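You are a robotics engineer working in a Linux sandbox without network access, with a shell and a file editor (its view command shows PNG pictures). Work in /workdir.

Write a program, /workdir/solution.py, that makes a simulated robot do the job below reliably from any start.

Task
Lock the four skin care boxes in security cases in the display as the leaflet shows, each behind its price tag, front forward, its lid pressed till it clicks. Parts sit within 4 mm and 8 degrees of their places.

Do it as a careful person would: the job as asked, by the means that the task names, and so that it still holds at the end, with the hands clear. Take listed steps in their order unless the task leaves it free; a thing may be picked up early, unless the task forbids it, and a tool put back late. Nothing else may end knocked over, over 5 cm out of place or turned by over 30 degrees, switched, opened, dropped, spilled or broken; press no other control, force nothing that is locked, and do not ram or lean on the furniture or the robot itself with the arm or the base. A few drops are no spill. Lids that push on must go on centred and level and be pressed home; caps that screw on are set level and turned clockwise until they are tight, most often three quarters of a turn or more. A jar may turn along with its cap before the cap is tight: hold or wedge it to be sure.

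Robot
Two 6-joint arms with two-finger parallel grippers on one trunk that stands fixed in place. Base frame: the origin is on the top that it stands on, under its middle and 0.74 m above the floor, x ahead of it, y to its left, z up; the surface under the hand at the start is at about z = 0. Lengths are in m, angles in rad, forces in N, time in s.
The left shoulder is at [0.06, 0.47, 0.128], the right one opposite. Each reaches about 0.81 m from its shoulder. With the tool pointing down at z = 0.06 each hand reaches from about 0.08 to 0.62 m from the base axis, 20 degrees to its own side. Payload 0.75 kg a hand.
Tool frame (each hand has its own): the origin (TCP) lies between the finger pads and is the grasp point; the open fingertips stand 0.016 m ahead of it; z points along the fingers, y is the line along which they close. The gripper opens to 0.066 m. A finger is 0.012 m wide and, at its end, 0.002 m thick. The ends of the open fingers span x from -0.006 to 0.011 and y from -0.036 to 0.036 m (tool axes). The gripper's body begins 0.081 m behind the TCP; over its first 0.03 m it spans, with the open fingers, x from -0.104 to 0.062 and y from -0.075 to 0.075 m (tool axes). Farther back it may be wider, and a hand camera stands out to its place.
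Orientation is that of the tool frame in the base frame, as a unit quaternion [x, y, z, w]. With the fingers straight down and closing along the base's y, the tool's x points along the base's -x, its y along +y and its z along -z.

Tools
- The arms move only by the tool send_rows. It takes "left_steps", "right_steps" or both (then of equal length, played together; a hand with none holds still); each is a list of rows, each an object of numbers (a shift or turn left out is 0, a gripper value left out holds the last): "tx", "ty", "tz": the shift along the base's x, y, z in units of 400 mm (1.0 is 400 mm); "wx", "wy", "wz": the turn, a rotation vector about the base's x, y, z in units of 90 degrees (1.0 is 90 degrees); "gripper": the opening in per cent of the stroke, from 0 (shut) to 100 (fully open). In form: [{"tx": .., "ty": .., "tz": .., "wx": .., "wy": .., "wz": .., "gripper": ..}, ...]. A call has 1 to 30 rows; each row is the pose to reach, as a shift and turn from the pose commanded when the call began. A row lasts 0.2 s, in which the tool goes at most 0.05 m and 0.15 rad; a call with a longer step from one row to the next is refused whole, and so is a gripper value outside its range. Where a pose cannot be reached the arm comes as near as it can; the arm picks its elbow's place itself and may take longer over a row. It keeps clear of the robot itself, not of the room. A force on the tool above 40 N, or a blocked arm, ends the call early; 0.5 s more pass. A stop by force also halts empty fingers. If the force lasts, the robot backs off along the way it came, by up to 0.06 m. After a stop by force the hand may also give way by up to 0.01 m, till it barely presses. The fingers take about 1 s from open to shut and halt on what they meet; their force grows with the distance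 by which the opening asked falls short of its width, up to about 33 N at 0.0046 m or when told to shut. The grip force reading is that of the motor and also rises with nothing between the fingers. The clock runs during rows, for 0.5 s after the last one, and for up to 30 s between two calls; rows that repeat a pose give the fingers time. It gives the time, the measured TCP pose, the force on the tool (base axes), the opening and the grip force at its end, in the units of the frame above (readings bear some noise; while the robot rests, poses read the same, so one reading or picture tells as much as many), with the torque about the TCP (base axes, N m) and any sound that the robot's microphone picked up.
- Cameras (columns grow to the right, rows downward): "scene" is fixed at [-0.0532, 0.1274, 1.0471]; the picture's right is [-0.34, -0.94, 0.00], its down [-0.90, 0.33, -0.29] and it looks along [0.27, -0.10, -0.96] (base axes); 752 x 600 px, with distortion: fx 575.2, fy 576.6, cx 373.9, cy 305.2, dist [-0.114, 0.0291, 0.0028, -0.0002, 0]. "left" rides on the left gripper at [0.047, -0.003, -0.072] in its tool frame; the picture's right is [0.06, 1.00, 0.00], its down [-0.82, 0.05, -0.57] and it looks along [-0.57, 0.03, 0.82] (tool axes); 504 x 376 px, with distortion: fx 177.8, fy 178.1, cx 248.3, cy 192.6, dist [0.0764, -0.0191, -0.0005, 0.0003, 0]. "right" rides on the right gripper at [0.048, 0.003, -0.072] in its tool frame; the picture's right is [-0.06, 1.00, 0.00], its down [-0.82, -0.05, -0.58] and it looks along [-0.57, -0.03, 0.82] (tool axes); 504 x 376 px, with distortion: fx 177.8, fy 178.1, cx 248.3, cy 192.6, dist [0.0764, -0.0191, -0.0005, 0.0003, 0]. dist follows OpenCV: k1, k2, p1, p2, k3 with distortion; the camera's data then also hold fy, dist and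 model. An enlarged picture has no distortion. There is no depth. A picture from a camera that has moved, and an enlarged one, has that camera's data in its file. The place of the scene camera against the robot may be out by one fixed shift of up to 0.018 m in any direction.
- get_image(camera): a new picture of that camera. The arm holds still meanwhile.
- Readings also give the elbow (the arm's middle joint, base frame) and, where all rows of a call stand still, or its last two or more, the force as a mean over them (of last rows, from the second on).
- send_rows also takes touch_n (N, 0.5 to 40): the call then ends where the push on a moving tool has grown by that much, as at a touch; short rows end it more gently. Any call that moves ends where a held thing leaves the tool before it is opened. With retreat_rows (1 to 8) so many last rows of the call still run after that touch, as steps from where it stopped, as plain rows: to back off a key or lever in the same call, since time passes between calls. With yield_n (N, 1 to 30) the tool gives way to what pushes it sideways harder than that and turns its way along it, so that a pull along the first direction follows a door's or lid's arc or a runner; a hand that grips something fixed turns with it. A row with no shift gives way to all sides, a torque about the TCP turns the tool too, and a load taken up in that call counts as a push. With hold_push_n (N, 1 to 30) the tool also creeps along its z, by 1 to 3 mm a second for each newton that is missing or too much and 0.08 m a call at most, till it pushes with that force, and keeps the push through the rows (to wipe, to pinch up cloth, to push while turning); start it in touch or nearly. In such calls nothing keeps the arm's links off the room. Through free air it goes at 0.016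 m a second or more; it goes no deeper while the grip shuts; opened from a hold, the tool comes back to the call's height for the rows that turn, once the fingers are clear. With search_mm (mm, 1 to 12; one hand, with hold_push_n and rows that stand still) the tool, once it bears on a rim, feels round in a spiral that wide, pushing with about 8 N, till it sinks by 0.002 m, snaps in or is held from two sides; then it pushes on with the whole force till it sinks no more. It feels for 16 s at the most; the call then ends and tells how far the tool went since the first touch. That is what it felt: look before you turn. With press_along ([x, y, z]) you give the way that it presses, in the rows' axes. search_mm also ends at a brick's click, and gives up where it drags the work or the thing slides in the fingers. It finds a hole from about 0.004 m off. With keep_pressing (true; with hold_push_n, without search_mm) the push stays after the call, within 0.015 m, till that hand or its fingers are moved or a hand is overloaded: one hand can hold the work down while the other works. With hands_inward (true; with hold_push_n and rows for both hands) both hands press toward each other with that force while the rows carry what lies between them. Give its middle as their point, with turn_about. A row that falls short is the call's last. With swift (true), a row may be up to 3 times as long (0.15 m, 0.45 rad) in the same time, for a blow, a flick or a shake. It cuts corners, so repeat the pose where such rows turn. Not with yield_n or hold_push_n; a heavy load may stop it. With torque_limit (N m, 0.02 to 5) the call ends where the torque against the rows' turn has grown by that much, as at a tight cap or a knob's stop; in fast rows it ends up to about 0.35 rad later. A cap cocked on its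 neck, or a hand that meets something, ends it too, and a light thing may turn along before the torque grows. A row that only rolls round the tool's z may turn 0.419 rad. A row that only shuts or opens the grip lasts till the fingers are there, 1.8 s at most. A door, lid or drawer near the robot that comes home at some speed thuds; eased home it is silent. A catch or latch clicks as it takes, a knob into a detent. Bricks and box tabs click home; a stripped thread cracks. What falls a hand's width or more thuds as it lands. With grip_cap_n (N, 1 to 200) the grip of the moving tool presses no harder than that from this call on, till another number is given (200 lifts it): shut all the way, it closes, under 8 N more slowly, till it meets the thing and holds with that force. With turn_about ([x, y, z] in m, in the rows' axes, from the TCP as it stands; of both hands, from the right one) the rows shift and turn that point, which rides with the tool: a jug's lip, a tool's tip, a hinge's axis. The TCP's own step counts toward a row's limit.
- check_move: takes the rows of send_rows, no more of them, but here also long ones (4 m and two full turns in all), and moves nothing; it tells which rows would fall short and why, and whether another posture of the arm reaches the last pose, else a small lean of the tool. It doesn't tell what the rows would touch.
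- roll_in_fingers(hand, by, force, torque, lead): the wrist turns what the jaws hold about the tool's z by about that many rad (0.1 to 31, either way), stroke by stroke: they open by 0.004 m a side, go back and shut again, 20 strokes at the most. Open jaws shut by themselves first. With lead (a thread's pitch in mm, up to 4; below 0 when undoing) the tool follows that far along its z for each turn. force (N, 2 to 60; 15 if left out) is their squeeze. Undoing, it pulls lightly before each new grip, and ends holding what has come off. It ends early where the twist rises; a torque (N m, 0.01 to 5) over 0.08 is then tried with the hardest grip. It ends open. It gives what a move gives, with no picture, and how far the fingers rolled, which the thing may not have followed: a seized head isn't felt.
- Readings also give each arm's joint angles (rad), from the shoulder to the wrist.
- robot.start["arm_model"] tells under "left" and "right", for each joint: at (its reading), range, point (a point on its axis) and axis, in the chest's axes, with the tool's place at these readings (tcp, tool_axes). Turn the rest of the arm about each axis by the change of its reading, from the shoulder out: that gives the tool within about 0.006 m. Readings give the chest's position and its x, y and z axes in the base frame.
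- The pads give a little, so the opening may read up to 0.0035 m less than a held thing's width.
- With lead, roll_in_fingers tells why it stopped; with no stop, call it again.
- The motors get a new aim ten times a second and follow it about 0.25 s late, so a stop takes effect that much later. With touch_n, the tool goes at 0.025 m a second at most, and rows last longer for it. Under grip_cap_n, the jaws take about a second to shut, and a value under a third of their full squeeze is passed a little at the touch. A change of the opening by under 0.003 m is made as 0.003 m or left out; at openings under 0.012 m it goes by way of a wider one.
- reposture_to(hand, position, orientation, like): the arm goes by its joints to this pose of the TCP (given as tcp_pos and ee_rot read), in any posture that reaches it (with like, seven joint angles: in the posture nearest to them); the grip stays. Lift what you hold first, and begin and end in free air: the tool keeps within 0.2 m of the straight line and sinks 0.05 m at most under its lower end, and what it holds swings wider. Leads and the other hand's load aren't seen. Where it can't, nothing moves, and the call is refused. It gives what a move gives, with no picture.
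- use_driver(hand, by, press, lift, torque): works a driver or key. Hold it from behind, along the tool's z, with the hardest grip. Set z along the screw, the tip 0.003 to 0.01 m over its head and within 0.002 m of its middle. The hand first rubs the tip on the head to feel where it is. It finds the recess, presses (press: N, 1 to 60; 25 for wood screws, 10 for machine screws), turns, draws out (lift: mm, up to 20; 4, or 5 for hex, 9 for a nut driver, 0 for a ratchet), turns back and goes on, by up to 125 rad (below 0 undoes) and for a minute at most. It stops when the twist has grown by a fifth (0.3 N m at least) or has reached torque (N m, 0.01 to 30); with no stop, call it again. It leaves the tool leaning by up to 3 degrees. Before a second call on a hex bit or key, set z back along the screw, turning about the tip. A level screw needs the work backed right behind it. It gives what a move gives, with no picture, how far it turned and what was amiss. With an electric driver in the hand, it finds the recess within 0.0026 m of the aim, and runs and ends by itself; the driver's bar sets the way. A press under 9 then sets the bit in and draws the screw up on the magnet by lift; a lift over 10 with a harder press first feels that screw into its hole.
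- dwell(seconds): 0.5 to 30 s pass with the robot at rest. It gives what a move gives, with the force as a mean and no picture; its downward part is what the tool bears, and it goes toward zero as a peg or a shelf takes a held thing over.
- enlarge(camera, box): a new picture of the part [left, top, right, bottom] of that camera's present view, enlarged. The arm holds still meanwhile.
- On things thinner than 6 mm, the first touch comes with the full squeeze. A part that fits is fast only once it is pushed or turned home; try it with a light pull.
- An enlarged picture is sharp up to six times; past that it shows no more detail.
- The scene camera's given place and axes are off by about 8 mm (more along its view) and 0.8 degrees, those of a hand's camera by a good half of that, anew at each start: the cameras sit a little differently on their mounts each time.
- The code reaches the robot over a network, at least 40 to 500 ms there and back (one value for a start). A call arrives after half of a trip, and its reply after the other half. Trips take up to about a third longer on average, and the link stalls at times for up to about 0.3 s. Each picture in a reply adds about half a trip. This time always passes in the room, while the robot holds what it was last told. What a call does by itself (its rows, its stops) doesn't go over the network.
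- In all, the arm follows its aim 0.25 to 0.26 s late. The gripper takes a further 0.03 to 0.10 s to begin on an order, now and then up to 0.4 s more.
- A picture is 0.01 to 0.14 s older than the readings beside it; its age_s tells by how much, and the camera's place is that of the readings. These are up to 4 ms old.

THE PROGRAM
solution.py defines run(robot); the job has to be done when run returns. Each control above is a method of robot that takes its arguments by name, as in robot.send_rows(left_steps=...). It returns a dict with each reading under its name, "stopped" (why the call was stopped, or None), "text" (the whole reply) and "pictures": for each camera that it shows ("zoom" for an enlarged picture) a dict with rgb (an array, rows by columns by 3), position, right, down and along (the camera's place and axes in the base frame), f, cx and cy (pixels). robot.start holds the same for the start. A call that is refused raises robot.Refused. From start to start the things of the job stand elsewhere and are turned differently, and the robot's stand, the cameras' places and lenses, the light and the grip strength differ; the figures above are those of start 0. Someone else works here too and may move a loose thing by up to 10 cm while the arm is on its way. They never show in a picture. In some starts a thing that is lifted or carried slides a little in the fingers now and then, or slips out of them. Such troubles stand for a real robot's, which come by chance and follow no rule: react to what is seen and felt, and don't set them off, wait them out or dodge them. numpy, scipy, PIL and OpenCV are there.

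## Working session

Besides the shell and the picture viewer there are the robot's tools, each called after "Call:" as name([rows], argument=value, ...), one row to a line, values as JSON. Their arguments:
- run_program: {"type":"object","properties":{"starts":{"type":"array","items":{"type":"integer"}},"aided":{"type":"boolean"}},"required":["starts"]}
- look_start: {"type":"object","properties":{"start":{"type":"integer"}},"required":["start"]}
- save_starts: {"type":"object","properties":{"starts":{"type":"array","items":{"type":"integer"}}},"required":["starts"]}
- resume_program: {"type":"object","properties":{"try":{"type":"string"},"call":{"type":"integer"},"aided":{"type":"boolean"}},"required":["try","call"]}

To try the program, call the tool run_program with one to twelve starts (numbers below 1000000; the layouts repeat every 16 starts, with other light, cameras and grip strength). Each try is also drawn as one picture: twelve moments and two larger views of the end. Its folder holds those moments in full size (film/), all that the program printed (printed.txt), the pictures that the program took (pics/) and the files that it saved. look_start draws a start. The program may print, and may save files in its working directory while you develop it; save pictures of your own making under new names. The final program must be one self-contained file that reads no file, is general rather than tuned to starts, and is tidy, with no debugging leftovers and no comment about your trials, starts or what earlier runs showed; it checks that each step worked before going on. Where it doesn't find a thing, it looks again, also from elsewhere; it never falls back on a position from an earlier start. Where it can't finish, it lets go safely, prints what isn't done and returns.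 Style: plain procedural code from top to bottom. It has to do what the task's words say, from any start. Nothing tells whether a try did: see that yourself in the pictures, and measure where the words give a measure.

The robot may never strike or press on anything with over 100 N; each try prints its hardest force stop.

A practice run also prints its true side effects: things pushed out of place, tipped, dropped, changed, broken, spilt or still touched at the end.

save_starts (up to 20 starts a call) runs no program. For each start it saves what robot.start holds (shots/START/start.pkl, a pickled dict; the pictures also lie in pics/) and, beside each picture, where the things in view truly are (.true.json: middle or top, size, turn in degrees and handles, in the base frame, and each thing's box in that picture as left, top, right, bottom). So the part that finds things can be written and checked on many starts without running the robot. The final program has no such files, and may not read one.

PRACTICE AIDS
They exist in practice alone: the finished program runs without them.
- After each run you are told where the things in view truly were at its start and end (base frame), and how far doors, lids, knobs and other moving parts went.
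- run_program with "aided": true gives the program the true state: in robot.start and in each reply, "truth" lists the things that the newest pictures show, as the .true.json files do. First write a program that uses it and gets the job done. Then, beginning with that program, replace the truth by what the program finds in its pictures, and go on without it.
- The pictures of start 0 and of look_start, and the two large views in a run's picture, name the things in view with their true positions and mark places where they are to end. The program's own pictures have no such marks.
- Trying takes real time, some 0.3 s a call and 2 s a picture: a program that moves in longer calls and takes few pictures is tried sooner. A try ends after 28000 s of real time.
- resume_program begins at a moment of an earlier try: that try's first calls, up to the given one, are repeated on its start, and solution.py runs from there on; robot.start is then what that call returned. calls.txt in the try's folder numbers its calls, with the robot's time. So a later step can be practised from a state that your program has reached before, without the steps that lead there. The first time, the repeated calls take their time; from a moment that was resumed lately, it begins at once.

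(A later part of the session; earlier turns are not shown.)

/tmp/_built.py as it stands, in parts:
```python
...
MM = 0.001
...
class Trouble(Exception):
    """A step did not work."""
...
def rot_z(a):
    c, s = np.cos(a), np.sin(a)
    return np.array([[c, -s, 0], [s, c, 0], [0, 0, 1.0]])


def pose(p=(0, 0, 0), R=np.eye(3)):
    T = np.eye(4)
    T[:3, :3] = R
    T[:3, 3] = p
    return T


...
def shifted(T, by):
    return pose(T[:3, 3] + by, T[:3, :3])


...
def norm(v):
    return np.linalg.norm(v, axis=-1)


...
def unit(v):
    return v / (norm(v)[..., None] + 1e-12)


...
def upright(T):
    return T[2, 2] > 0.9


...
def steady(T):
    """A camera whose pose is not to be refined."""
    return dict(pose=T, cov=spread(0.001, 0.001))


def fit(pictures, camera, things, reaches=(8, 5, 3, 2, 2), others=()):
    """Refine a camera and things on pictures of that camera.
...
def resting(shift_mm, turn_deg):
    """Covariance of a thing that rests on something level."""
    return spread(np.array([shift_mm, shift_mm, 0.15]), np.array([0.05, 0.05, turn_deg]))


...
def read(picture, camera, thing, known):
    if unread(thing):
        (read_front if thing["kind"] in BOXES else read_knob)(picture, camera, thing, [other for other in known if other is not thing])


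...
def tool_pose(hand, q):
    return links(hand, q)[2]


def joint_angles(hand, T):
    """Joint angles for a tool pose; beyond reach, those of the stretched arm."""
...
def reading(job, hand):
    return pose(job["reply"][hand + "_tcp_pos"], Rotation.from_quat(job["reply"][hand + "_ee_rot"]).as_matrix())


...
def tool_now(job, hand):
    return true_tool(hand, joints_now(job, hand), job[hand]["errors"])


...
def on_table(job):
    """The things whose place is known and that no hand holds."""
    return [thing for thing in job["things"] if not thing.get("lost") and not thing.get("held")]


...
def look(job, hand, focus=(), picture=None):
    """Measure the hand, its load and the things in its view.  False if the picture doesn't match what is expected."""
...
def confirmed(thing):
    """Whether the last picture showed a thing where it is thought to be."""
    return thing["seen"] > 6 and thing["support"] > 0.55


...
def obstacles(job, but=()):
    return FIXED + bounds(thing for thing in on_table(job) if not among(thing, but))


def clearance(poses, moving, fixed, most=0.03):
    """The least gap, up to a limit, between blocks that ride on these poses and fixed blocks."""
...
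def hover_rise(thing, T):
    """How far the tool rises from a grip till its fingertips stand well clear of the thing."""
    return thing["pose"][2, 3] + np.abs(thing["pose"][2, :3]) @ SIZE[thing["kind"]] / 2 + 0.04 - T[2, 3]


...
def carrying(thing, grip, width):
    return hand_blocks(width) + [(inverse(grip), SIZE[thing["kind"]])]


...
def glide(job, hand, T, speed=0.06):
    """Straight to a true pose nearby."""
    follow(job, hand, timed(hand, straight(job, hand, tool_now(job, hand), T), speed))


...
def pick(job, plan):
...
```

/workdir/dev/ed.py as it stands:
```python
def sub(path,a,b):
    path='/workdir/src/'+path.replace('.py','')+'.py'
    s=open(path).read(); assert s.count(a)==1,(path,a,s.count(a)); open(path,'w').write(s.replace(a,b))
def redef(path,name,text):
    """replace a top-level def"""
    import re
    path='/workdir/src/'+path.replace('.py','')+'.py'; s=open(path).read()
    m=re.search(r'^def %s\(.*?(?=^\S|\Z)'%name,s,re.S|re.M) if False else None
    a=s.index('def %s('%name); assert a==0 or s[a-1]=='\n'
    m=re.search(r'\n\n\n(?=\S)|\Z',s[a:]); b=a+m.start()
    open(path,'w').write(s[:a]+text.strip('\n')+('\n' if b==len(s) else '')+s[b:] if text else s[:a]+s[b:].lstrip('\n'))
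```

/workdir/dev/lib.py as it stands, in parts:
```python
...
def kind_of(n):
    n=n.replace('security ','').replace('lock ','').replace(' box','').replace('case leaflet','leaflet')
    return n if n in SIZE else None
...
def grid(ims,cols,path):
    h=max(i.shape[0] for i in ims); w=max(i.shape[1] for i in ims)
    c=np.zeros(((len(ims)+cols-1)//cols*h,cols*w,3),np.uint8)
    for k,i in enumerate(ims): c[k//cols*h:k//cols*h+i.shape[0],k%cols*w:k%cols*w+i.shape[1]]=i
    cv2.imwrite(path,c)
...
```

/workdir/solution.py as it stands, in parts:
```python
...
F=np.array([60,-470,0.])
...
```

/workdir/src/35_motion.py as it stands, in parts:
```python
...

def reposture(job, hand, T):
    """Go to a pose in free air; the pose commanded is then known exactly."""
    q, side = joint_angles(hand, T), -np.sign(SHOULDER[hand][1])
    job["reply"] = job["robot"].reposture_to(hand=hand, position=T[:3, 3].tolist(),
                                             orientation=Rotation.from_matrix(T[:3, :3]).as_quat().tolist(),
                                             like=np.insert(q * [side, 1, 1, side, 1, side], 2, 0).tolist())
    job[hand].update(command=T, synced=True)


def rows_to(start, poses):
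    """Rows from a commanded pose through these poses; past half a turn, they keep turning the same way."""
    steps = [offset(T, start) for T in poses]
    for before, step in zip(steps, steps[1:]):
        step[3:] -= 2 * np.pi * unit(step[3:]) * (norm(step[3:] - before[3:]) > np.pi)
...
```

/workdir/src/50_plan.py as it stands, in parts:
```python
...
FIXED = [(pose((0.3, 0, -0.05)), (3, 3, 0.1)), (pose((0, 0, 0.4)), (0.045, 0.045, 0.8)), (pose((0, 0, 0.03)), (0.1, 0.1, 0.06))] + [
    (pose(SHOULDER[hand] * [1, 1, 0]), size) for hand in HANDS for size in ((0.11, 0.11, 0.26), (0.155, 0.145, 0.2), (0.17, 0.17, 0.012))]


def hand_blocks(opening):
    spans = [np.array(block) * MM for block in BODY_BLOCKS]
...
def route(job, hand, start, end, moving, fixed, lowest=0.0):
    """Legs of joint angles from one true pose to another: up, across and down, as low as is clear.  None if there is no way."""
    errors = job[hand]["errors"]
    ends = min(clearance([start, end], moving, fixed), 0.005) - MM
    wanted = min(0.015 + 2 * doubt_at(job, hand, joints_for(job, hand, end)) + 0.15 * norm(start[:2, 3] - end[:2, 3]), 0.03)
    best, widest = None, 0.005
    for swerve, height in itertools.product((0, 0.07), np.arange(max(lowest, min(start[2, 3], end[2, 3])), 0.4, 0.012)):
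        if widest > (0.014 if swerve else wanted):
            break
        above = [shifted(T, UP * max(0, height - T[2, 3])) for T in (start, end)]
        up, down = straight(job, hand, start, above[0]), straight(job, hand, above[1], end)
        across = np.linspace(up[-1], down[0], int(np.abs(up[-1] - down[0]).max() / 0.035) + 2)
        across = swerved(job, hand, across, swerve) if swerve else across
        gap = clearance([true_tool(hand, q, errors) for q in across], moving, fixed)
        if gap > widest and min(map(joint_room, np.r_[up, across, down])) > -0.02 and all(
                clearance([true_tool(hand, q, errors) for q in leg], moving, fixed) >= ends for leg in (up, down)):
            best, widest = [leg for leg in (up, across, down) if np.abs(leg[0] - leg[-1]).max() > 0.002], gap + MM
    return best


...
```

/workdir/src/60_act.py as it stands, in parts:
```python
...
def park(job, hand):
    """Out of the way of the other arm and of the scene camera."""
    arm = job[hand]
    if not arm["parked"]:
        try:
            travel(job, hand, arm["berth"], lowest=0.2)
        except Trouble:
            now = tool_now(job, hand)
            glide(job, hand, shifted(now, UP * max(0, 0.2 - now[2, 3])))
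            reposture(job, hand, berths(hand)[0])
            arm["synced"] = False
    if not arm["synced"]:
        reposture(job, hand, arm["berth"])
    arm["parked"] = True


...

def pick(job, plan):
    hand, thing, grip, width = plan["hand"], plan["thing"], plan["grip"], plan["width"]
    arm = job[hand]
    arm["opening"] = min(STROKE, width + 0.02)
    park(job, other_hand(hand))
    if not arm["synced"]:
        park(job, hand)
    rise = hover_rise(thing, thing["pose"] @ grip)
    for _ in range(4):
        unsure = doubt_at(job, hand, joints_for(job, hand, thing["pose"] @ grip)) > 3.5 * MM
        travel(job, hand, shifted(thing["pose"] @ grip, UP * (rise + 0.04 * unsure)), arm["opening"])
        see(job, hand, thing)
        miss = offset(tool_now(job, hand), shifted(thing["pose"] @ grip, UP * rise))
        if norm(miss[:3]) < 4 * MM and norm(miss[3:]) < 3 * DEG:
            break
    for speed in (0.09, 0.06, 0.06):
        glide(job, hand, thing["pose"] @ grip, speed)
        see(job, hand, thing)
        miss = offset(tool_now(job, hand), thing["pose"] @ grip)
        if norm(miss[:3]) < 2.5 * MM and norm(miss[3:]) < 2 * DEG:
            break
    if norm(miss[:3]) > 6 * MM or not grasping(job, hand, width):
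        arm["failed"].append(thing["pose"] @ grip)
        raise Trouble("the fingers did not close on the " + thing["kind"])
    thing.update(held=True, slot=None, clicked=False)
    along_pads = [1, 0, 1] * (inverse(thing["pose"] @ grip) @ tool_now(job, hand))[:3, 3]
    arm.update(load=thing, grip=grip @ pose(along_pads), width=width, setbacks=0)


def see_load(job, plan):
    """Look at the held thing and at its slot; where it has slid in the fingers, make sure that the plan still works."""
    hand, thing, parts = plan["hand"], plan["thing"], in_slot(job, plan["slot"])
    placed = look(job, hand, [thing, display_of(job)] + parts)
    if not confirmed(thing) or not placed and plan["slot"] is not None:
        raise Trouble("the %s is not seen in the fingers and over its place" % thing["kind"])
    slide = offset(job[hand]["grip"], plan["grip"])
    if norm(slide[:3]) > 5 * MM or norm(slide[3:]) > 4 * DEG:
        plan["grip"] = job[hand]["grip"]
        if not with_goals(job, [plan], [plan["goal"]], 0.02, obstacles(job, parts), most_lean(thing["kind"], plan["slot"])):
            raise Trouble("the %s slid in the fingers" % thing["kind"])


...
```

```bash
cd /workdir && python - <<'EOF'
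exec(open('/workdir/dev/ed.py').read())
redef('35_motion','reposture','''
def reposture(job, hand, T):
    """Go to a pose in free air, a long swing by stages; the pose commanded is then known exactly."""
    start, end, side = joint_angles(hand, reading(job, hand)), joint_angles(hand, T), -np.sign(SHOULDER[hand][1])
    job[hand]["synced"] = False
    for q in np.linspace(start, end, int(abs(end[0] - start[0]) / 1.2) + 2)[1:]:
        T = tool_pose(hand, q)
        job["reply"] = job["robot"].reposture_to(hand=hand, position=T[:3, 3].tolist(),
                                                 orientation=Rotation.from_matrix(T[:3, :3]).as_quat().tolist(),
                                                 like=np.insert(q * [side, 1, 1, side, 1, side], 2, 0).tolist())
        job[hand]["command"] = T
    job[hand]["synced"] = True
''')
sub('50_plan','''(0.17, 0.17, 0.012))]
''','''(0.17, 0.17, 0.012))]
# The round room that each foot takes up for whatever is carried past it.
FEET = [(pose(SHOULDER[hand] * [1, 1, 0], rot_z(a)), (0.222, 0.092, 0.19)) for hand in HANDS for a in np.arange(4) * np.pi / 4]
''')
sub('50_plan','''    errors = job[hand]["errors"]
    ends = min(''','''    errors, fixed = job[hand]["errors"], fixed + FEET
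    ends = min(''')
sub('60_act','''def see_load(job, plan):''','''def lift(job, hand):
    """Raise a load and see that it has come along.  From close beside the arm's foot it is drawn away first."""
    arm, T = job[hand], tool_now(job, hand)
    load, blocks = arm["load"], carrying(arm["load"], arm["grip"], arm["width"])
    if clearance([T], blocks[-1:], FEET) < 8 * MM:
        away = unit((load["pose"][:3, 3] - SHOULDER[hand]) * [1, 1, 0])
        ways = [shifted(T, rot_z(a) @ away * by + UP * 2 * MM) for by in (0.012, 0.02, 0.028) for a in (0, -0.8, 0.8)]
        T = max(ways, key=lambda T: min(clearance([T], blocks[-1:], FEET, 0.012), clearance([T], blocks, obstacles(job)[1:])))
        glide(job, hand, T, 0.04)
    glide(job, hand, shifted(T, UP * hover_rise(load, T)), 0.15)
    look(job, hand)
    if not confirmed(load):
        raise Trouble("the %s is not seen in the fingers" % load["kind"])


def see_load(job, plan):''')
sub('90_main','''                    pick(job, plan)
''','''                    pick(job, plan)
                    lift(job, plan["hand"])
''')
EOF
grep -n "FITS\|FOUND\|TROUBLE\|cross\|PICK\|SURVEY\|INJECT" runs/041_start145/log.txt | cut -c1-230 | head -90; ls runs/041_start145/finds
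```

```text
4:PICK #17 t=7 wide case [0.408 0.2   0.025] left tilt -0 cost 1.3 slot 1 
6:  TROUBLE the wide case is not seen where it was
7:  FITS1 wide case 12s m0.77 z25 t180 err[2 1 0]/0 | m0.73 z-3 t126a err[ 25  12 -28]/0 | m0.72 z25 t0 err[1 0 0]/0
10:    cross m0.77 z25 t180 err[2 1 0]/0 -> m0.68 z25 t180 err[2 1 0]/0
11:    cross m0.73 z-3 t126a err[ 25  12 -28]/0 -> m0.40 z87 t117a err[-15  -7  62]/0
12:    cross m0.72 z25 t0 err[1 0 0]/0 -> m0.85 z25 t0 err[2 0 0]/0
13:    cross m0.72 z39 t128a err[-4 -2 14]/0 -> m0.46 z39 t128a err[-2 -2 14]/0
14:    cross m0.72 z73 t130a err[-21  -7  48]/0 -> m0.46 z41 t128a err[-2 -2 16]/0
15:    cross m0.70 z-7 t136a err[ 14   0 -32]/0 -> m0.43 z29 t131a err[ 0 -8  4]/0
16:  FOUND wide case [0.42  0.127 0.025] m0.85 z25 t0 err[2 0 0]/0 slot None
17:SURVEY #33 12.6s d(216,10,13) s(115,-246,49) nc(300,-351,31) dc(330,60,31) sf(397,311,49) wl(117,226,17) tl(303,137,17) tl(279,-441,17) wl(77,-326,17) tc(339,384,43) wc(420,127,25) tc(224,-212,43) wc(328,-74,25) []
18:PICK #37 t=57 wide case [ 0.328 -0.074  0.025] right tilt 0 cost 1.3 slot 2 
28:PICK #59 t=82 tall case [ 0.224 -0.212  0.043] right tilt -0 cost 0.0 slot 3 
32:  INJECT drop in row 12 of 28
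34:  TROUBLE the right arm fell short: injected: the held thing left the tool
35:  FITS2 tall case 4s m0.94 z5 t70a err[ 15  -4 -16]/90 | m0.89 z4 t70a err[ 13  -6 -17]/90 | m0.78 z21 t90 err[ 1 -1  0]/90
38:    cross m0.94 z5 t70a err[ 15  -4 -16]/90 -> m0.61 z57 t90a err[ 0  0 36]/90
39:    cross m0.89 z4 t70a err[ 13  -6 -17]/90 -> m0.56 z56 t89a err[-4 -2 35]/90
40:    cross m0.78 z21 t90 err[ 1 -1  0]/90 -> m0.73 z42 t102a err[-1  0 21]/90
41:    cross m0.71 z5 t70a err[ 19  -1 -16]/90 -> m0.56 z24 t88a err[5 1 3]/90
42:    cross m0.68 z-6 t70a err[ 12 -11 -27]/90 -> m0.58 z23 t89a err[-1 -3  2]/90
43:    cross m0.67 z4 t70a err[ 21  -1 -17]/90 -> m0.51 z23 t89a err[7 3 2]/90
44:  FOUND tall case [ 0.297 -0.252  0.042] m0.73 z42 t102a err[-1  0 21]/90 slot None
45:SURVEY #83 5.3s d(216,10,13) s(115,-246,49) nc(300,-351,31) dc(331,59,30) sf(397,311,48) wl(117,225,17) tl(303,136,17) tl(279,-441,17) wl(77,-326,17) tc(339,387,43) wc(419,127,25) tc~(297,-252,42) wc(216,-34,33) []
46:PICK #91 t=128 tall case [ 0.297 -0.252  0.042] right tilt 3 cost 4.2 DETOUR [ 0.3   -0.24   0.021] 
48:  TROUBLE the tall case is not seen where it was
49:  FITS3 tall case 5s m0.94 z4 t70a err[ 15  -4 -17]/90 | m0.90 z4 t70a err[ 13  -6 -17]/90 | m0.85 z5 t70a err[  7 -10 -16]/90
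52:    cross m0.94 z4 t70a err[ 15  -4 -17]/90 -> m0.61 z59 t89a err[ 1  0 38]/90
53:    cross m0.90 z4 t70a err[ 13  -6 -17]/90 -> m0.57 z55 t89a err[-3 -2 34]/90
54:    cross m0.85 z5 t70a err[  7 -10 -16]/90 -> m0.55 z59 t88a err[-6 -4 38]/90
55:    cross m0.82 z-22 t70a err[ 20 -13 -43]/90 -> m0.68 z23 t90a err[ 0 -3  2]/90
56:    cross m0.77 z21 t90 err[ 1 -1  0]/90 -> m0.70 z43 t102a err[-3 -2 22]/90
57:    cross m0.71 z5 t70a err[ 19  -1 -16]/90 -> m0.55 z23 t88a err[6 2 2]/90
58:  FOUND tall case [ 0.295 -0.254  0.043] m0.70 z43 t102a err[-3 -2 22]/90 slot None
59:SURVEY #107 6.4s d(216,10,13) s(115,-245,49) nc(300,-351,31) dc(331,60,30) sf(397,311,48) wl(117,225,17) tl(303,136,17) tl(279,-441,17) wl(77,-326,17) tc(339,387,43) wc(419,127,25) tc~(295,-254,43) wc(216,-34,33) []
60:PICK #115 t=163 tall case [ 0.295 -0.254  0.043] right tilt 3 cost 4.1 DETOUR [ 0.3   -0.24   0.021] 
62:  TROUBLE the tall case is not seen where it was
63:  FITS4 tall case 5s m0.94 z5 t70a err[ 15  -4 -16]/90 | m0.89 z5 t70a err[ 12  -6 -16]/90 | m0.78 z5 t70a err[  5 -11 -16]/90
66:    cross m0.94 z5 t70a err[ 15  -4 -16]/90 -> m0.61 z57 t91a err[ 0  0 36]/90
67:    cross m0.89 z5 t70a err[ 12  -6 -16]/90 -> m0.77 z44 t101a err[-1 -2 23]/90
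68:    cross m0.78 z5 t70a err[  5 -11 -16]/90 -> m0.49 z61 t86a err[-7 -5 40]/90
69:    cross m0.76 z21 t90 err[ 1 -1  0]/90 -> m0.69 z42 t103a err[-2 -1 21]/90
70:    cross m0.71 z5 t70a err[ 19  -1 -16]/90 -> m0.49 z59 t90a err[ 4  2 38]/90
71:    cross m0.58 z20 t105a err[ 4 -2 -1]/90 -> m0.47 z28 t95a err[2 0 7]/90
72:  FOUND tall case [ 0.297 -0.254  0.044] m0.77 z44 t101a err[-1 -2 23]/90 slot None
73:SURVEY #131 5.6s d(216,10,13) s(115,-246,49) nc(300,-352,31) dc(331,60,30) sf(397,311,48) wl(117,225,17) tl(303,136,17) tl(279,-441,17) wl(77,-326,17) tc(339,387,43) wc(420,129,26) tc~(297,-254,44) wc(216,-34,33) []
74:PICK #139 t=199 tall case [ 0.297 -0.254  0.044] right tilt -11 cost 4.5 DETOUR [ 0.3   -0.24   0.021] 
76:  TROUBLE the tall case is not seen where it was
77:  FITS5 tall case 5s m0.94 z5 t70a err[ 15  -4 -16]/90 | m0.89 z5 t70a err[ 13  -6 -16]/90 | m0.80 z5 t70a err[  7 -10 -16]/90
80:    cross m0.94 z5 t70a err[ 15  -4 -16]/90 -> m0.61 z58 t90a err[ 0  0 37]/90
81:    cross m0.89 z5 t70a err[ 13  -6 -16]/90 -> m0.55 z54 t89a err[-3 -1 33]/90
82:    cross m0.80 z5 t70a err[  7 -10 -16]/90 -> m0.51 z60 t86a err[-7 -5 39]/90
83:    cross m0.77 z21 t90 err[ 1 -1  0]/90 -> m0.71 z21 t90 err[ 1 -1  0]/90
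84:    cross m0.73 z5 t70a err[ 18  -2 -16]/90 -> m0.50 z59 t90a err[ 4  2 38]/90
85:    cross m0.61 z26 t90a err[0 1 5]/90 -> m0.62 z39 t102a err[ 0  0 18]/90
86:  FOUND tall case [ 0.299 -0.253  0.021] m0.71 z21 t90 err[ 1 -1  0]/90 slot None
87:SURVEY #156 5.6s d(216,10,13) s(115,-245,49) nc(300,-351,31) dc(331,60,30) sf(397,311,48) wl(117,225,17) tl(303,136,17) tl(279,-441,17) wl(77,-326,17) tc(339,387,43) wc(419,127,26) tc~(299,-253,21) wc(216,-34,33) []
88:PICK #160 t=238 tall case [0.339 0.387 0.043] left tilt 0 cost 0.0 slot 0 
93:  INJECT drop in row 0 of 3
95:  TROUBLE the left arm fell short: injected: the held thing left the tool
101:SURVEY #215 0.2s d(216,10,13) s(115,-246,49) nc(300,-351,31) dc(331,60,30) sf(397,311,48) wl(117,226,17) tl(303,137,17) tl(279,-441,17) wl(77,-326,17) tc(281,240,43) wc(419,128,25) tc~(299,-256,21) wc(216,-33,33) []
102:PICK #215 t=287 tall case [0.281 0.24  0.043] left tilt -0 cost 0.0 slot 0 
111:PICK #244 t=314 tall case [ 0.299 -0.257  0.022] right tilt 0 cost 3.9 DETOUR [ 0.3   -0.24   0.021] 
118:PICK #274 t=352 tall case [ 0.3   -0.241  0.021] right tilt -45 cost 5.7 DETOUR [ 0.24  -0.24   0.043] 
120:  TROUBLE the tall case is not seen where it was
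121:  FITS6 tall case 5s m0.76 z56 t101a err[-3  3 35]/90 | m0.65 z54 t101a err[ 0  3 33]/90 | m0.62 z21 t90 err[1 0 0]/90
124:    cross m0.76 z56 t101a err[-3  3 35]/90 -> m0.73 z23 t91a err[ 5 -1  2]/90
125:    cross m0.65 z54 t101a err[ 0  3 33]/90 -> m0.66 z23 t91a err[ 4 -1  2]/90
126:    cross m0.62 z21 t90 err[1 0 0]/90 -> m0.75 z21 t90 err[1 0 0]/90
127:    cross m0.51 z53 t101a err[-2  3 32]/90 -> m0.62 z23 t91a err[ 2 -1  2]/90
128:    cross m0.47 z52 t75a err[-1  1 31]/90 -> m0.39 z25 t87a err[ 4 -4  4]/90
129:    cross m0.36 z21 t90 err[1 0 0]/90 -> m0.43 z21 t90 err[ 3 -1  0]/90
130:  FOUND tall case [ 0.3   -0.24   0.021] m0.75 z21 t90 err[1 0 0]/90 slot None
131:SURVEY #288 6.0s d(216,10,13) s(115,-246,50) nc(300,-352,31) dc(331,60,30) sf(397,311,48) wl(117,226,17) tl(303,137,17) tl(280,-441,17) wl(77,-327,17) tc(216,127,51) wc(420,130,25) tc~(300,-240,21) wc(216,-33,33) []
132:PICK #294 t=388 wide case [0.42  0.13  0.025] left tilt -45 cost 9.0 DETOUR [0.42  0.18  0.025] 
135:  TROUBLE the wide case is not seen where it was
136:  FITS7 wide case 23s m0.77 z25 t180 err[2 1 0]/0 | m0.74 z-3 t126a err[ 25  12 -28]/0 | m0.72 z25 t0 err[1 0 0]/0
139:    cross m0.77 z25 t180 err[2 1 0]/0 -> m0.70 z25 t180 err[2 1 0]/0
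140:    cross m0.74 z-3 t126a err[ 25  12 -28]/0 -> m0.40 z85 t116a err[-15  -7  60]/0
141:    cross m0.72 z25 t0 err[1 0 0]/0 -> m0.85 z25 t0 err[2 1 0]/0
142:    cross m0.72 z39 t128a err[-4 -2 14]/0 -> m0.45 z38 t129a err[-2 -2 13]/0
143:    cross m0.72 z73 t130a err[-21  -7  48]/0 -> m0.44 z139 t131a err[-47 -21 114]/0
144:    cross m0.70 z-7 t136a err[ 14   0 -32]/0 -> m0.42 z42 t137a err[ -7 -10  17]/0
145:  FOUND wide case [0.42  0.128 0.025] m0.85 z25 t0 err[2 1 0]/0 slot None
146:  FITS8 tall case 5s m0.74 z54 t101a err[-8  3 33]/90 | m0.66 z55 t101a err[-1  3 34]/90 | m0.63 z21 t90 err[1 0 0]/90
149:    cross m0.74 z54 t101a err[-8  3 33]/90 -> m0.73 z23 t91a err[ 3 -1  2]/90
150:    cross m0.66 z55 t101a err[-1  3 34]/90 -> m0.67 z23 t91a err[ 4 -1  2]/90
151:    cross m0.63 z21 t90 err[1 0 0]/90 -> m0.73 z21 t90 err[2 0 0]/90
152:    cross m0.50 z53 t101a err[-2  3 32]/90 -> m0.60 z23 t91a err[ 2 -1  2]/90
153:    cross m0.47 z54 t75a err[ 0  1 33]/90 -> m0.38 z26 t81a err[ 5 -1  5]/90
01_fit.jpg
01_hand.jpg
01_scene.jpg
02_fit.jpg
02_hand.jpg
02_scene.jpg
03_fit.jpg
03_hand.jpg
03_scene.jpg
04_fit.jpg
04_hand.jpg
04_scene.jpg
05_fit.jpg
05_hand.jpg
05_scene.jpg
06_fit.jpg
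06_hand.jpg
06_scene.jpg
07_fit.jpg
07_hand.jpg
07_scene.jpg
08_fit.jpg
08_hand.jpg
08_scene.jpg
09_fit.jpg
09_hand.jpg
09_scene.jpg
10_fit.jpg
10_hand.jpg
10_scene.jpg
11_fit.jpg
11_hand.jpg
11_scene.jpg
12_fit.jpg
12_hand.jpg
12_scene.jpg
13_fit.jpg
13_hand.jpg
13_scene.jpg
14_fit.jpg
14_hand.jpg
14_scene.jpg
15_fit.jpg
15_hand.jpg
15_scene.jpg
```

```bash
cd /workdir && sed -n '108,136p;154,260p' runs/041_start145/log.txt | grep -v "cross\|SURVEY\|FITS" | cut -c1-200
```

```text
  L031 #226 t=308 l ok 0.7s arm[  0.0   0.0   0.0 | 0.02 -0.06 -0.00] inhand[  0.4   0.1  -0.2 |-0.11  0.40 -0.04] goal[ -0.3  -0.1  11.9 | 0.82 -0.08 -0.09] d:0.64/302 s:0.73/25 dc:0.90/18 tl:1.00/74
  L032 #230 t=314 l ok 0.1s arm[ -0.1   0.3   0.0 | 0.04  0.01 -0.03] d:0.76/301 s:0.77/32 tl:1.00/65 tc:1.00/36 wc:0.71/56 tc:0.57/43 wc:1.00/25
  PUT slot 0 [  0.2  -0.6   0.0 |-0.00  0.00 -0.34]
PICK #244 t=314 tall case [ 0.299 -0.257  0.022] right tilt 0 cost 3.9 DETOUR [ 0.3   -0.24   0.021] 
  L033 #248 t=333 r ok 0.3s arm[  0.4   0.2   0.2 |-0.07 -0.08  0.12] d:0.56/190 nc:1.00/22 wl:0.76/21 wl:0.92/9 tc:0.61/78 wc:0.60/22
  L034 #250 t=335 r ok 0.2s arm[ -0.0  -0.3  -0.1 |-0.10 -0.05 -0.01] d:0.57/184 nc:1.00/17 tc:0.61/102
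  gripped 41.4 force 31
  L035 #254 t=346 r ok 0.6s arm[ -0.7   0.2  -0.1 | 0.25 -0.13 -0.03] inhand[  0.1  -0.1   0.1 |-0.84  0.41  0.55] goal[ -0.9  -0.1  14.6 | 0.68 -0.89 -0.89] s:1.00/8 nc:0.97/34 tl:1.00/12 *tc:0.56/10
  L036 #258 t=352 r ok 0.1s arm[  0.1  -0.2   0.4 |-0.07  0.05 -0.06] s:1.00/27 nc:0.92/43 tl:1.00/21 wl:0.83/12 tc:0.68/78
  PUT slot None [  0.3  -0.5   0.0 | 0.00  0.00  0.14]
PICK #274 t=352 tall case [ 0.3   -0.241  0.021] right tilt -45 cost 5.7 DETOUR [ 0.24  -0.24   0.043] 
  L037 #276 t=360 r ok 0.2s arm[ -0.2   0.6  -0.7 |-0.16  0.17  0.02] s:0.75/4 nc:1.00/21 tl:0.96/8 wl:0.65/49 tc:0.50/53
  TROUBLE the tall case is not seen where it was
VISIT #285 [ 0.296 -0.237  0.056]
  L038 #287 t=381 r ok 0.1s arm[  0.9  -0.7   0.3 | 0.24  0.15  0.16] d:0.74/74 s:1.00/51 nc:0.97/43 dc:0.87/23 sf:1.00/22 wl:1.00/23 wc:0.85/17
  FOUND tall case [ 0.3   -0.24   0.021] m0.75 z21 t90 err[1 0 0]/90 slot None
PICK #294 t=388 wide case [0.42  0.13  0.025] left tilt -45 cost 9.0 DETOUR [0.42  0.18  0.025] 
  L039 #297 t=399 l ok 0.3s arm[ -0.7  -1.2   0.8 | 0.31  0.17  0.01] d:0.40/116 s:0.79/16 nc:0.65/9 dc:0.77/39 tl:0.70/68 wc:0.93/79 tc:0.25/22
  L040 #299 t=401 l ok 0.2s arm[  0.3  -0.1   0.0 | 0.19  0.15  0.02] d:0.38/13 s:0.99/5 dc:0.57/29 tl:0.79/29 wc:0.52/87 tc:0.11/12
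  TROUBLE the wide case is not seen where it was
  FOUND tall case [ 0.302 -0.241  0.023] m0.73 z23 t91a err[ 3 -1  2]/90 slot None
PICK #326 t=467 tall case [ 0.302 -0.241  0.023] right tilt -37 cost 5.8 DETOUR [ 0.4   -0.36   0.043] 
  L043 #328 t=476 r ok 0.1s arm[ -0.5   1.1   0.4 | 0.03 -0.29 -0.14] s:0.96/12 nc:1.00/25 tl:0.96/9 wl:0.81/47 tc:0.57/68
  L044 #330 t=478 r ok 0.1s arm[  0.3  -1.0  -1.7 |-0.57  0.06 -0.10] nc:1.00/17 tl:0.99/6 wl:1.00/7 tc:0.49/71
  TROUBLE the tall case is not seen where it was
VISIT #340 [ 0.292 -0.237  0.053]
  L045 #342 t=501 r ok 0.1s arm[  0.3  -0.3   1.1 | 0.43  0.20  0.14] d:0.69/80 s:1.00/58 nc:0.99/44 dc:0.88/23 sf:1.00/22 wl:0.96/24 wc:0.85/17
  FOUND tall case [ 0.302 -0.241  0.023] m0.75 z23 t91a err[ 3 -1  2]/90 slot None
PICK #349 t=508 wide case [0.42  0.129 0.025] left tilt -45 cost 8.8 DETOUR [0.42  0.18  0.025] 
  L046 #352 t=519 l ok 0.3s arm[ -0.9  -0.1   0.3 |-0.03 -0.19 -0.19] d:0.41/115 s:0.72/15 nc:0.65/9 dc:0.79/39 tl:0.70/68 wc:0.93/79 tc:0.26/23
  L047 #354 t=521 l ok 0.2s arm[  0.3  -0.3  -0.2 | 0.10  0.22  0.09] d:0.32/15 s:0.97/5 dc:0.59/30 tl:0.83/32 wc:0.54/85 tc:0.13/12
  TROUBLE the wide case is not seen where it was
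VISIT #366 [0.42  0.128 0.025]
  L048 #368 t=566 l ok 0.2s arm[  0.6   0.6   0.1 |-0.13 -0.08  0.10] d:0.53/168 dc:0.80/11 sf:1.00/8 tl:0.91/48
  FOUND wide case [0.42  0.128 0.025] m0.85 z25 t0 err[2 1 0]/0 slot None
VISIT #372 [ 0.296 -0.237  0.057]
  L049 #374 t=585 r ok 0.1s arm[  0.1   0.0   0.2 | 0.05 -0.05  0.03] d:0.72/73 s:0.98/51 nc:0.99/43 dc:0.86/23 sf:1.00/22 wl:1.00/22 wc:0.82/17
  FOUND tall case [ 0.302 -0.241  0.023] m0.75 z23 t91a err[ 3 -1  2]/90 slot None
PICK #381 t=592 tall case [ 0.302 -0.241  0.023] right tilt -37 cost 5.9 DETOUR [ 0.4   -0.36   0.043] 
  L050 #383 t=601 r ok 0.1s arm[ -0.6   0.8   0.4 | 0.15 -0.30 -0.11] s:0.87/12 nc:1.00/25 tl:1.00/8 wl:0.87/43 tc:0.61/67
  L051 #385 t=603 r ok 0.2s arm[  1.0   0.6  -1.1 |-0.31  0.17 -0.27] nc:1.00/17 tl:0.87/6 wl:1.00/6 tc:0.39/71
  TROUBLE the tall case is not seen where it was
VISIT #395 [ 0.295 -0.237  0.057]
  L052 #397 t=625 r ok 0.1s arm[ -0.1  -0.9   0.3 | 0.08  0.16  0.47] d:0.71/75 s:1.00/51 nc:0.97/43 dc:0.85/23 sf:1.00/22 wl:1.00/24 wc:0.85/17
  FOUND tall case [ 0.304 -0.241  0.023] m0.73 z23 t91a err[ 5 -1  2]/90 slot None
PICK #404 t=632 wide case [0.419 0.129 0.025] left tilt -45 cost 8.9 DETOUR [0.42  0.18  0.025] 
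  L053 #407 t=643 l ok 0.3s arm[ -0.9   0.0   0.1 | 0.04 -0.12 -0.03] d:0.41/113 s:0.70/16 nc:0.57/9 dc:0.75/38 tl:0.70/68 wc:0.90/79 tc:0.27/23
  L054 #409 t=646 l ok 0.2s arm[  0.3  -0.3  -0.8 | 0.22  0.21 -0.05] d:0.24/13 s:1.00/4 dc:0.58/30 tl:0.78/30 wc:0.52/87 tc:0.10/11
  TROUBLE the wide case is not seen where it was
VISIT #420 [0.42  0.128 0.025]
  L055 #422 t=691 l ok 0.2s arm[  0.2   0.2   0.6 |-0.16 -0.13  0.04] d:0.51/173 dc:0.77/12 sf:0.87/8 tl:0.90/48
  FOUND wide case [0.42  0.128 0.025] m0.85 z25 t0 err[2 1 0]/0 slot None
PICK #430 t=698 wide case [0.42  0.128 0.025] left tilt -45 cost 8.7 DETOUR [0.42  0.18  0.025] 
  L056 #433 t=710 l ok 0.4s arm[ -0.6  -0.2   0.0 |-0.12  0.10 -0.11] d:0.38/110 s:0.70/16 nc:0.58/9 dc:0.74/39 tl:0.70/68 wc:0.87/79 tc:0.23/22
  L057 #435 t=712 l ok 0.2s arm[  0.5   0.1  -0.2 | 0.20  0.02 -0.00] d:0.37/16 s:0.99/5 dc:0.58/29 tl:0.85/33 wc:0.72/86 tc:0.10/13
  gripped 47.4 force 31
  L058 #438 t=718 l FAIL 0.8s arm[ -0.2   0.0  -0.0 |-0.08 -0.06  0.06] inhand[ -0.0   0.3   0.1 | 1.14 -0.46  0.33] goal[ -1.2   0.3  13.0 | 0.02  0.86 -0.81] d:0.29/53 s:0.93/8 dc:0.30/36 wl:0.70/40
  L059 #442 t=724 l ok 0.3s arm[  0.2  -0.4   0.6 |-0.04 -0.03 -0.10] d:0.57/73 s:0.67/14 dc:0.78/35 wl:0.81/49 tl:0.56/40 wc:0.92/79 wc:0.39/14
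  PUT slot None [  0.6  -0.0   0.1 |-0.00  0.01  1.17]
PICK #442 t=724 wide case [0.421 0.18  0.025] left tilt 0 cost 1.3 slot 1 
  L060 #445 t=734 l ok 0.0s arm[  0.2   0.5  -0.0 |-0.29 -0.17  0.02] wc:0.99/101
  L061 #447 t=736 l ok 0.0s arm[  0.0  -0.2  -0.5 | 0.06 -0.01  0.02] wc:0.95/100
  gripped 47.2 force 30
  L062 #451 t=747 l ok 0.2s arm[ -1.3   0.1  -0.1 | 0.10 -0.07 -0.10] inhand[  0.3  -0.0   0.2 | 0.09  0.47 -0.10] goal[ -2.5  -0.4  33.1 | 0.73  0.41  0.08] d:0.67/234 s:0.84/31 dc:0.85/49 tl:1.00/20
  L063 #453 t=749 l ok 0.4s arm[  0.2  -0.0  -0.1 | 0.01  0.09  0.07] inhand[ -0.0  -0.0   0.0 | 0.01 -0.04 -0.04] goal[ -0.8   0.7  22.1 | 0.14  0.11  0.17] d:0.63/247 s:0.76/28 dc:0.86/42 tl:1.00/17
  L064 #455 t=751 l ok 0.4s arm[  0.1   0.2  -0.2 | 0.00 -0.04 -0.00] inhand[  0.0  -0.0   0.1 | 0.06  0.04  0.03] goal[  0.8   0.8  19.3 |-0.14 -0.03  0.13] d:0.62/253 s:0.82/28 dc:0.85/40 tl:1.00/16
  L065 #457 t=752 l ok 0.4s arm[  0.1   0.0   0.1 | 0.06  0.09  0.02] inhand[ -0.1   0.0   0.1 |-0.06 -0.12 -0.02] goal[  0.7   0.9  12.9 |-0.19  0.01  0.16] d:0.70/249 s:0.76/27 nc:0.58/9 dc:0.80/35 
  L066 #461 t=757 l ok 0.1s arm[  0.1  -0.3   0.1 |-0.18 -0.06 -0.07] d:0.84/284 s:0.81/35 dc:0.87/56 tl:0.99/21 wc:1.00/52 tc:0.50/37 wc:0.93/37
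  PUT slot 1 [ -0.9   0.4   0.1 |-0.00 -0.00  0.14]
PICK #467 t=757 tall case [ 0.3   -0.24   0.022] right tilt -36 cost 5.8 DETOUR [ 0.4   -0.36   0.043] 
  L067 #471 t=774 r ok 0.2s arm[ -1.0   0.3   0.9 | 0.22 -0.38 -0.09] s:0.96/8 nc:1.00/24 tl:0.95/11 wl:0.81/42 tc:0.54/75
  TROUBLE the tall case is not seen where it was
VISIT #480 [ 0.296 -0.237  0.056]
  L068 #482 t=795 r ok 0.1s arm[  0.6  -0.4  -0.3 |-0.10  0.27 -0.04] d:0.69/75 s:0.98/52 nc:0.96/44 dc:0.87/23 sf:1.00/22 tl:1.00/13 wl:0.96/24
  FOUND tall case [ 0.303 -0.241  0.023] m0.74 z23 t91a err[ 4 -1  2]/90 slot None
VISIT #483 [ 0.115 -0.246  0.049]
  L069 #485 t=807 r ok 0.1s arm[ -2.1  -0.2  -0.3 |-0.11  0.05  0.10] d:0.92/52 s:1.00/38 nc:0.88/22 wl:0.91/35 tc:0.65/37
PICK #490 t=807 day cream [0.331 0.06  0.03 ] left tilt 0 cost 0.0 slot 2 read
```

```bash
cd /workdir && python - <<'EOF'
exec(open('/workdir/dev/lib.py').read())
ims=[cv2.imread('runs/041_start145/looks/%03d.jpg'%k)[60:660,150:900] for k in (34,37,40,51)]
grid(ims,2,'view/a.png')
EOF
```

```text
(no output)
```

View /workdir/view/a.png

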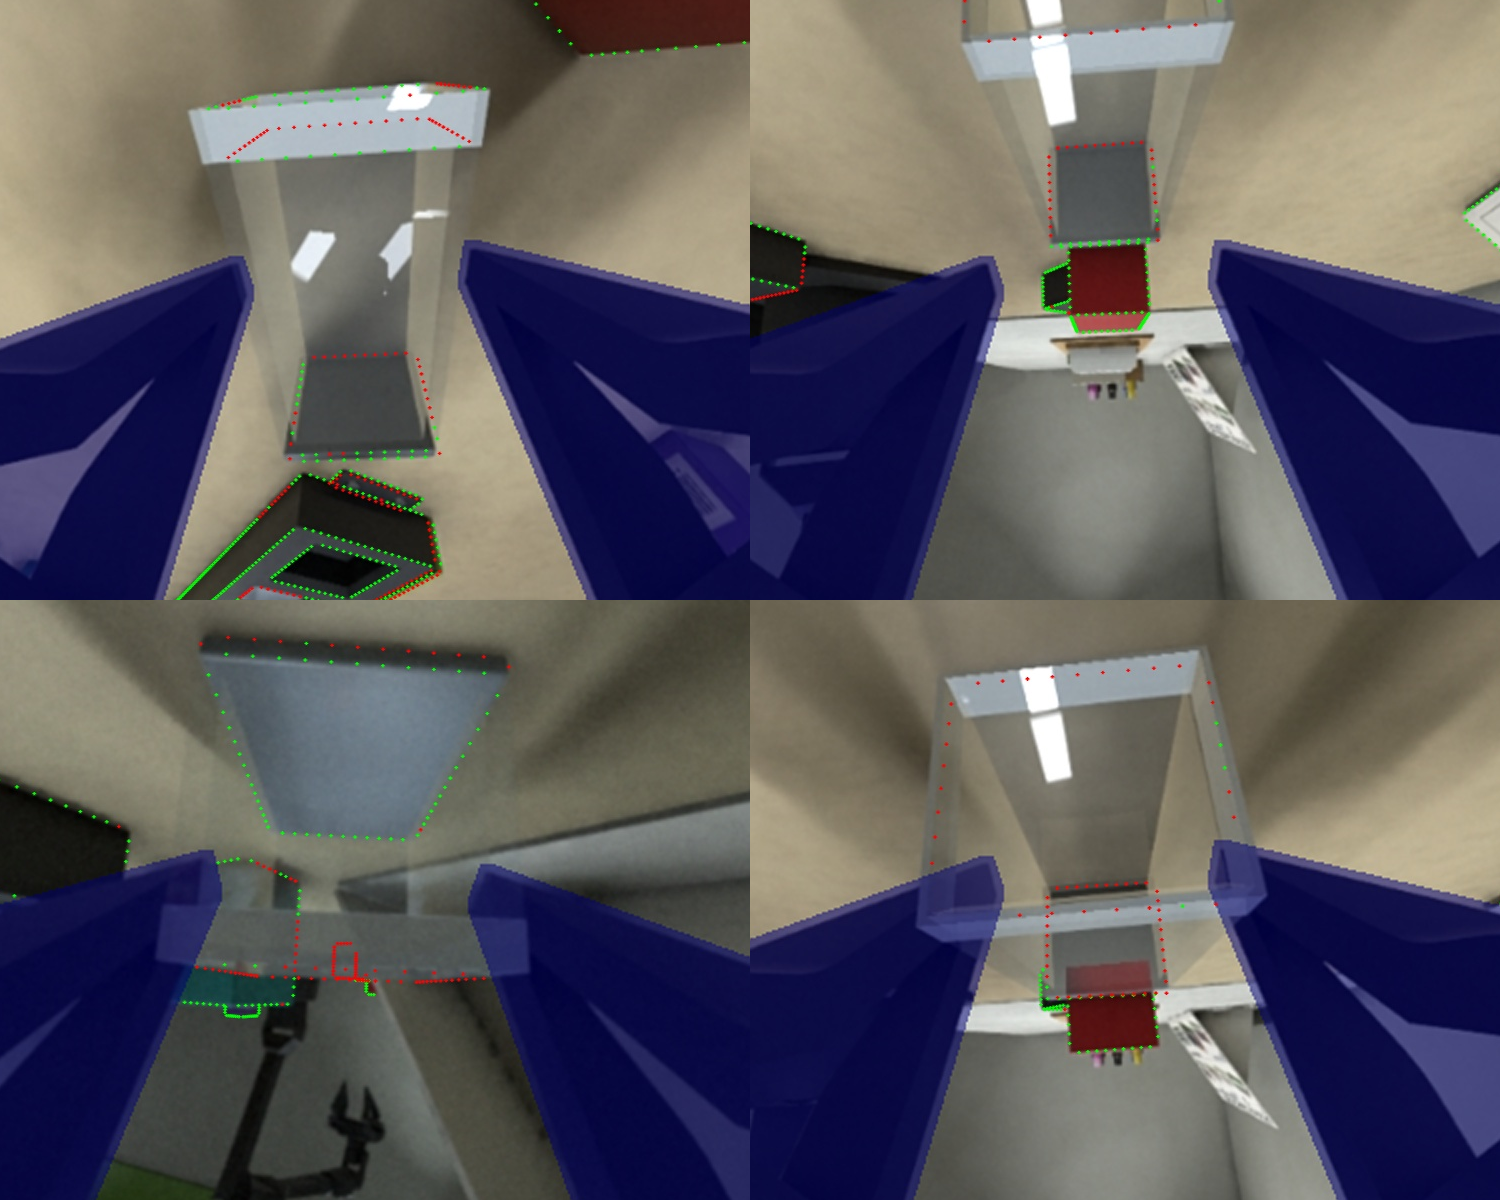

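```bash
cd /workdir && ls runs | sed 's/_start.*//' | uniq -c | tr '\n' ' ' && cat > dev/q6.py <<'EOF'
exec(open('/workdir/dev/lib.py').read())
import os
part=int(sys.argv[1])
runs=[r for r in sorted(glob.glob('runs/0[34]*')) if os.path.exists(r+'/looks')][part::2]
out=[]; rng=np.random.default_rng(0)
for r in runs:
    fs=sorted(glob.glob(r+'/looks/*.pkl')); prev=None
    for f in fs:
        try: st,hand,P,focus,truth=pickle.load(open(f,'rb')); job=pickle.loads(st)
        except Exception: prev=None; continue
        if prev:
            h,Pp,tr,fp,foc=prev
            eye=job[h].get('eye')
            if eye is not None and tr:
                Pp=dict(Pp,rgb=Pp['rgb'].astype(np.float32))
                for i,t in enumerate(job['things']):
                    if 'case' in t['kind'] and not t.get('held') and not t.get('lost') and t.get('slot') is None and t.get('seen',0)>10:
                        u=[u for u in tr if kind_of(u['name'])==t['kind'] and norm(np.array(u['centre'])-t['pose'][:3,3])<0.005 and abs(u.get('tilt',0)-np.degrees(np.arccos(np.clip(t['pose'][2,2],-1,1))))<5]
                        if not u: continue
                        ang=np.degrees(np.arccos(unit(eye['pose'][:3,3]-t['pose'][:3,3])@t['pose'][:3,2]))
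                        if upright(t['pose']) and ang<45 and rng.random()<0.7: continue
                        out.append(dict(f=fp,i=i,thing={k:t[k] for k in('kind','pose','cov')},eye=eye['pose'],ang=ang,focus=i in foc,true=u[0],others=[{k:o[k] for k in('kind','pose')} for o in on_table(job) if o is not t]))
        prev=(hand,P,truth,f,focus)
pickle.dump(out,open('/tmp/cases%d.pkl'%part,'wb')); print(len(out))
EOF
(python dev/q6.py 0 & python dev/q6.py 1; wait)
```

```text
      1 002       1 003       1 004       2 005       2 006       8 007       2 008       2 009       2 010       2 011       1 012       1 013       4 014       8 015       6 016       4 017       1 018       8 019       8 020      12 021       1 022       1 023      12 024      12 033      12 034      12 035       1 036       1 037      12 038       1 039       1 040      12 041       1 042       1 043       1 044       1 045       1 046 492
648
```

```bash
cd /workdir && cat > dev/q7.py <<'EOF'
exec(open('/workdir/dev/lib.py').read())
from collections import defaultdict
D=pickle.load(open('/tmp/cases0.pkl','rb'))+pickle.load(open('/tmp/cases1.pkl','rb'))
res=defaultdict(list); F=[False]
def side_on(thing,eye): return F[0] and 'case' in thing['kind']
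for d in D:
    P=pickle.load(open(d['f'],'rb'))[2]; P=dict(P,rgb=P['rgb'].astype(np.float32)); s=[]
    for F[0] in (False,True):
        t=fit([P],steady(d['eye']),[dict(d['thing'],cov=resting(1.5,1.5))],(5,3,2,2),d['others'])[1][0]
        s+=[t['support'],norm((t['pose'][:3,3]-d['true']['centre'])[:2])/MM]
    d['s']=s
    z=d['thing']['pose'][2,2]
    res['up' if z>0.9 else 'down' if z<-0.9 else 'lying' if abs(z)<0.2 else 'aslant',d['focus'],int(d['ang']//10*10)].append(s)
for k in sorted(res):
    a=np.array(res[k]); print(k,len(a),'plain %.2f/%.2f e%.1f'%(np.percentile(a[:,0],10),np.median(a[:,0]),np.percentile(a[:,1],80)),' side %.2f/%.2f e%.1f'%(np.percentile(a[:,2],10),np.median(a[:,2]),np.percentile(a[:,3],80)),' best %.2f'%np.percentile(a[:,[0,2]].max(1),10))
pickle.dump(D,open('/tmp/cases.pkl','wb'))
EOF
python dev/q7.py
```

```text
Traceback (most recent call last):
  File "/workdir/dev/q7.py", line 9, in <module>
    t=fit([P],steady(d['eye']),[dict(d['thing'],cov=resting(1.5,1.5))],(5,3,2,2),d['others'])[1][0]
      ~~~^^^^^^^^^^^^^^^^^^^^^^^^^^^^^^^^^^^^^^^^^^^^^^^^^^^^^^^^^^^^^^^^^^^^^^^^^^^^^^^^^^^^
  File "/tmp/_built.py", line 424, in fit
    body["support"] = min(1, matched / max(body["seen"], 1e-6) * (1.25 if side_on(body, eye[:3, 3]) else 1))
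                                                                          ~~~~~~~^^^^^^^^^^^^^^^^^^
  File "/workdir/dev/q7.py", line 5, in side_on
    def side_on(thing,eye): return F[0] and 'case' in thing['kind']
                                                      ~~~~~^^^^^^^^
KeyError: 'kind'
```

```bash
cd /workdir && sed -i "s/'case' in thing\['kind'\]$/'case' in thing.get('kind','')/" dev/q7.py && python dev/q7.py
```

```text
('aslant', True, 30) 1 plain 1.00/1.00 e1.7  side 0.91/0.91 e2.1  best 1.00
('lying', False, 10) 4 plain 0.03/0.20 e3.7  side 0.05/0.19 e3.1  best 0.05
('lying', False, 20) 22 plain 0.36/0.44 e2.9  side 0.52/0.59 e3.4  best 0.52
('lying', False, 30) 4 plain 0.30/0.35 e3.9  side 0.60/0.61 e2.6  best 0.60
('lying', False, 80) 4 plain 0.34/0.36 e4.3  side 0.34/0.67 e3.7  best 0.42
('lying', False, 90) 1 plain 0.48/0.48 e3.7  side 0.68/0.68 e2.0  best 0.68
('lying', False, 110) 2 plain 0.00/0.00 e2.6  side 1.00/1.00 e1.4  best 1.00
('lying', False, 140) 12 plain 0.21/0.34 e5.2  side 0.52/0.58 e5.2  best 0.52
('lying', True, 40) 2 plain 0.54/0.55 e2.8  side 0.52/0.53 e2.0  best 0.54
('lying', True, 70) 2 plain 0.55/0.56 e1.5  side 0.63/0.65 e1.8  best 0.63
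('up', False, 0) 11 plain 0.74/0.87 e1.2  side 0.53/0.78 e1.1  best 0.79
('up', False, 10) 33 plain 0.87/0.92 e1.7  side 0.67/0.79 e1.9  best 0.87
('up', False, 20) 44 plain 0.87/0.94 e2.5  side 0.74/0.88 e2.3  best 0.89
('up', False, 30) 60 plain 0.74/0.89 e2.5  side 0.72/0.91 e2.4  best 0.80
('up', False, 40) 86 plain 0.46/0.80 e2.3  side 0.52/0.80 e2.3  best 0.53
('up', False, 50) 160 plain 0.49/0.68 e2.5  side 0.56/0.80 e2.5  best 0.62
('up', False, 60) 228 plain 0.46/0.65 e3.2  side 0.58/0.78 e2.4  best 0.64
('up', False, 70) 331 plain 0.42/0.54 e3.6  side 0.53/0.80 e3.2  best 0.58
('up', False, 80) 14 plain 0.41/0.46 e2.9  side 0.63/0.65 e3.1  best 0.63
('up', True, 10) 105 plain 0.89/0.94 e2.2  side 0.67/0.84 e2.1  best 0.90
('up', True, 20) 8 plain 0.73/0.88 e1.6  side 0.65/0.82 e1.4  best 0.79
('up', True, 30) 1 plain 0.87/0.87 e2.0  side 0.91/0.91 e1.9  best 0.91
('up', True, 40) 5 plain 0.88/0.92 e2.3  side 0.63/0.73 e2.9  best 0.88
```

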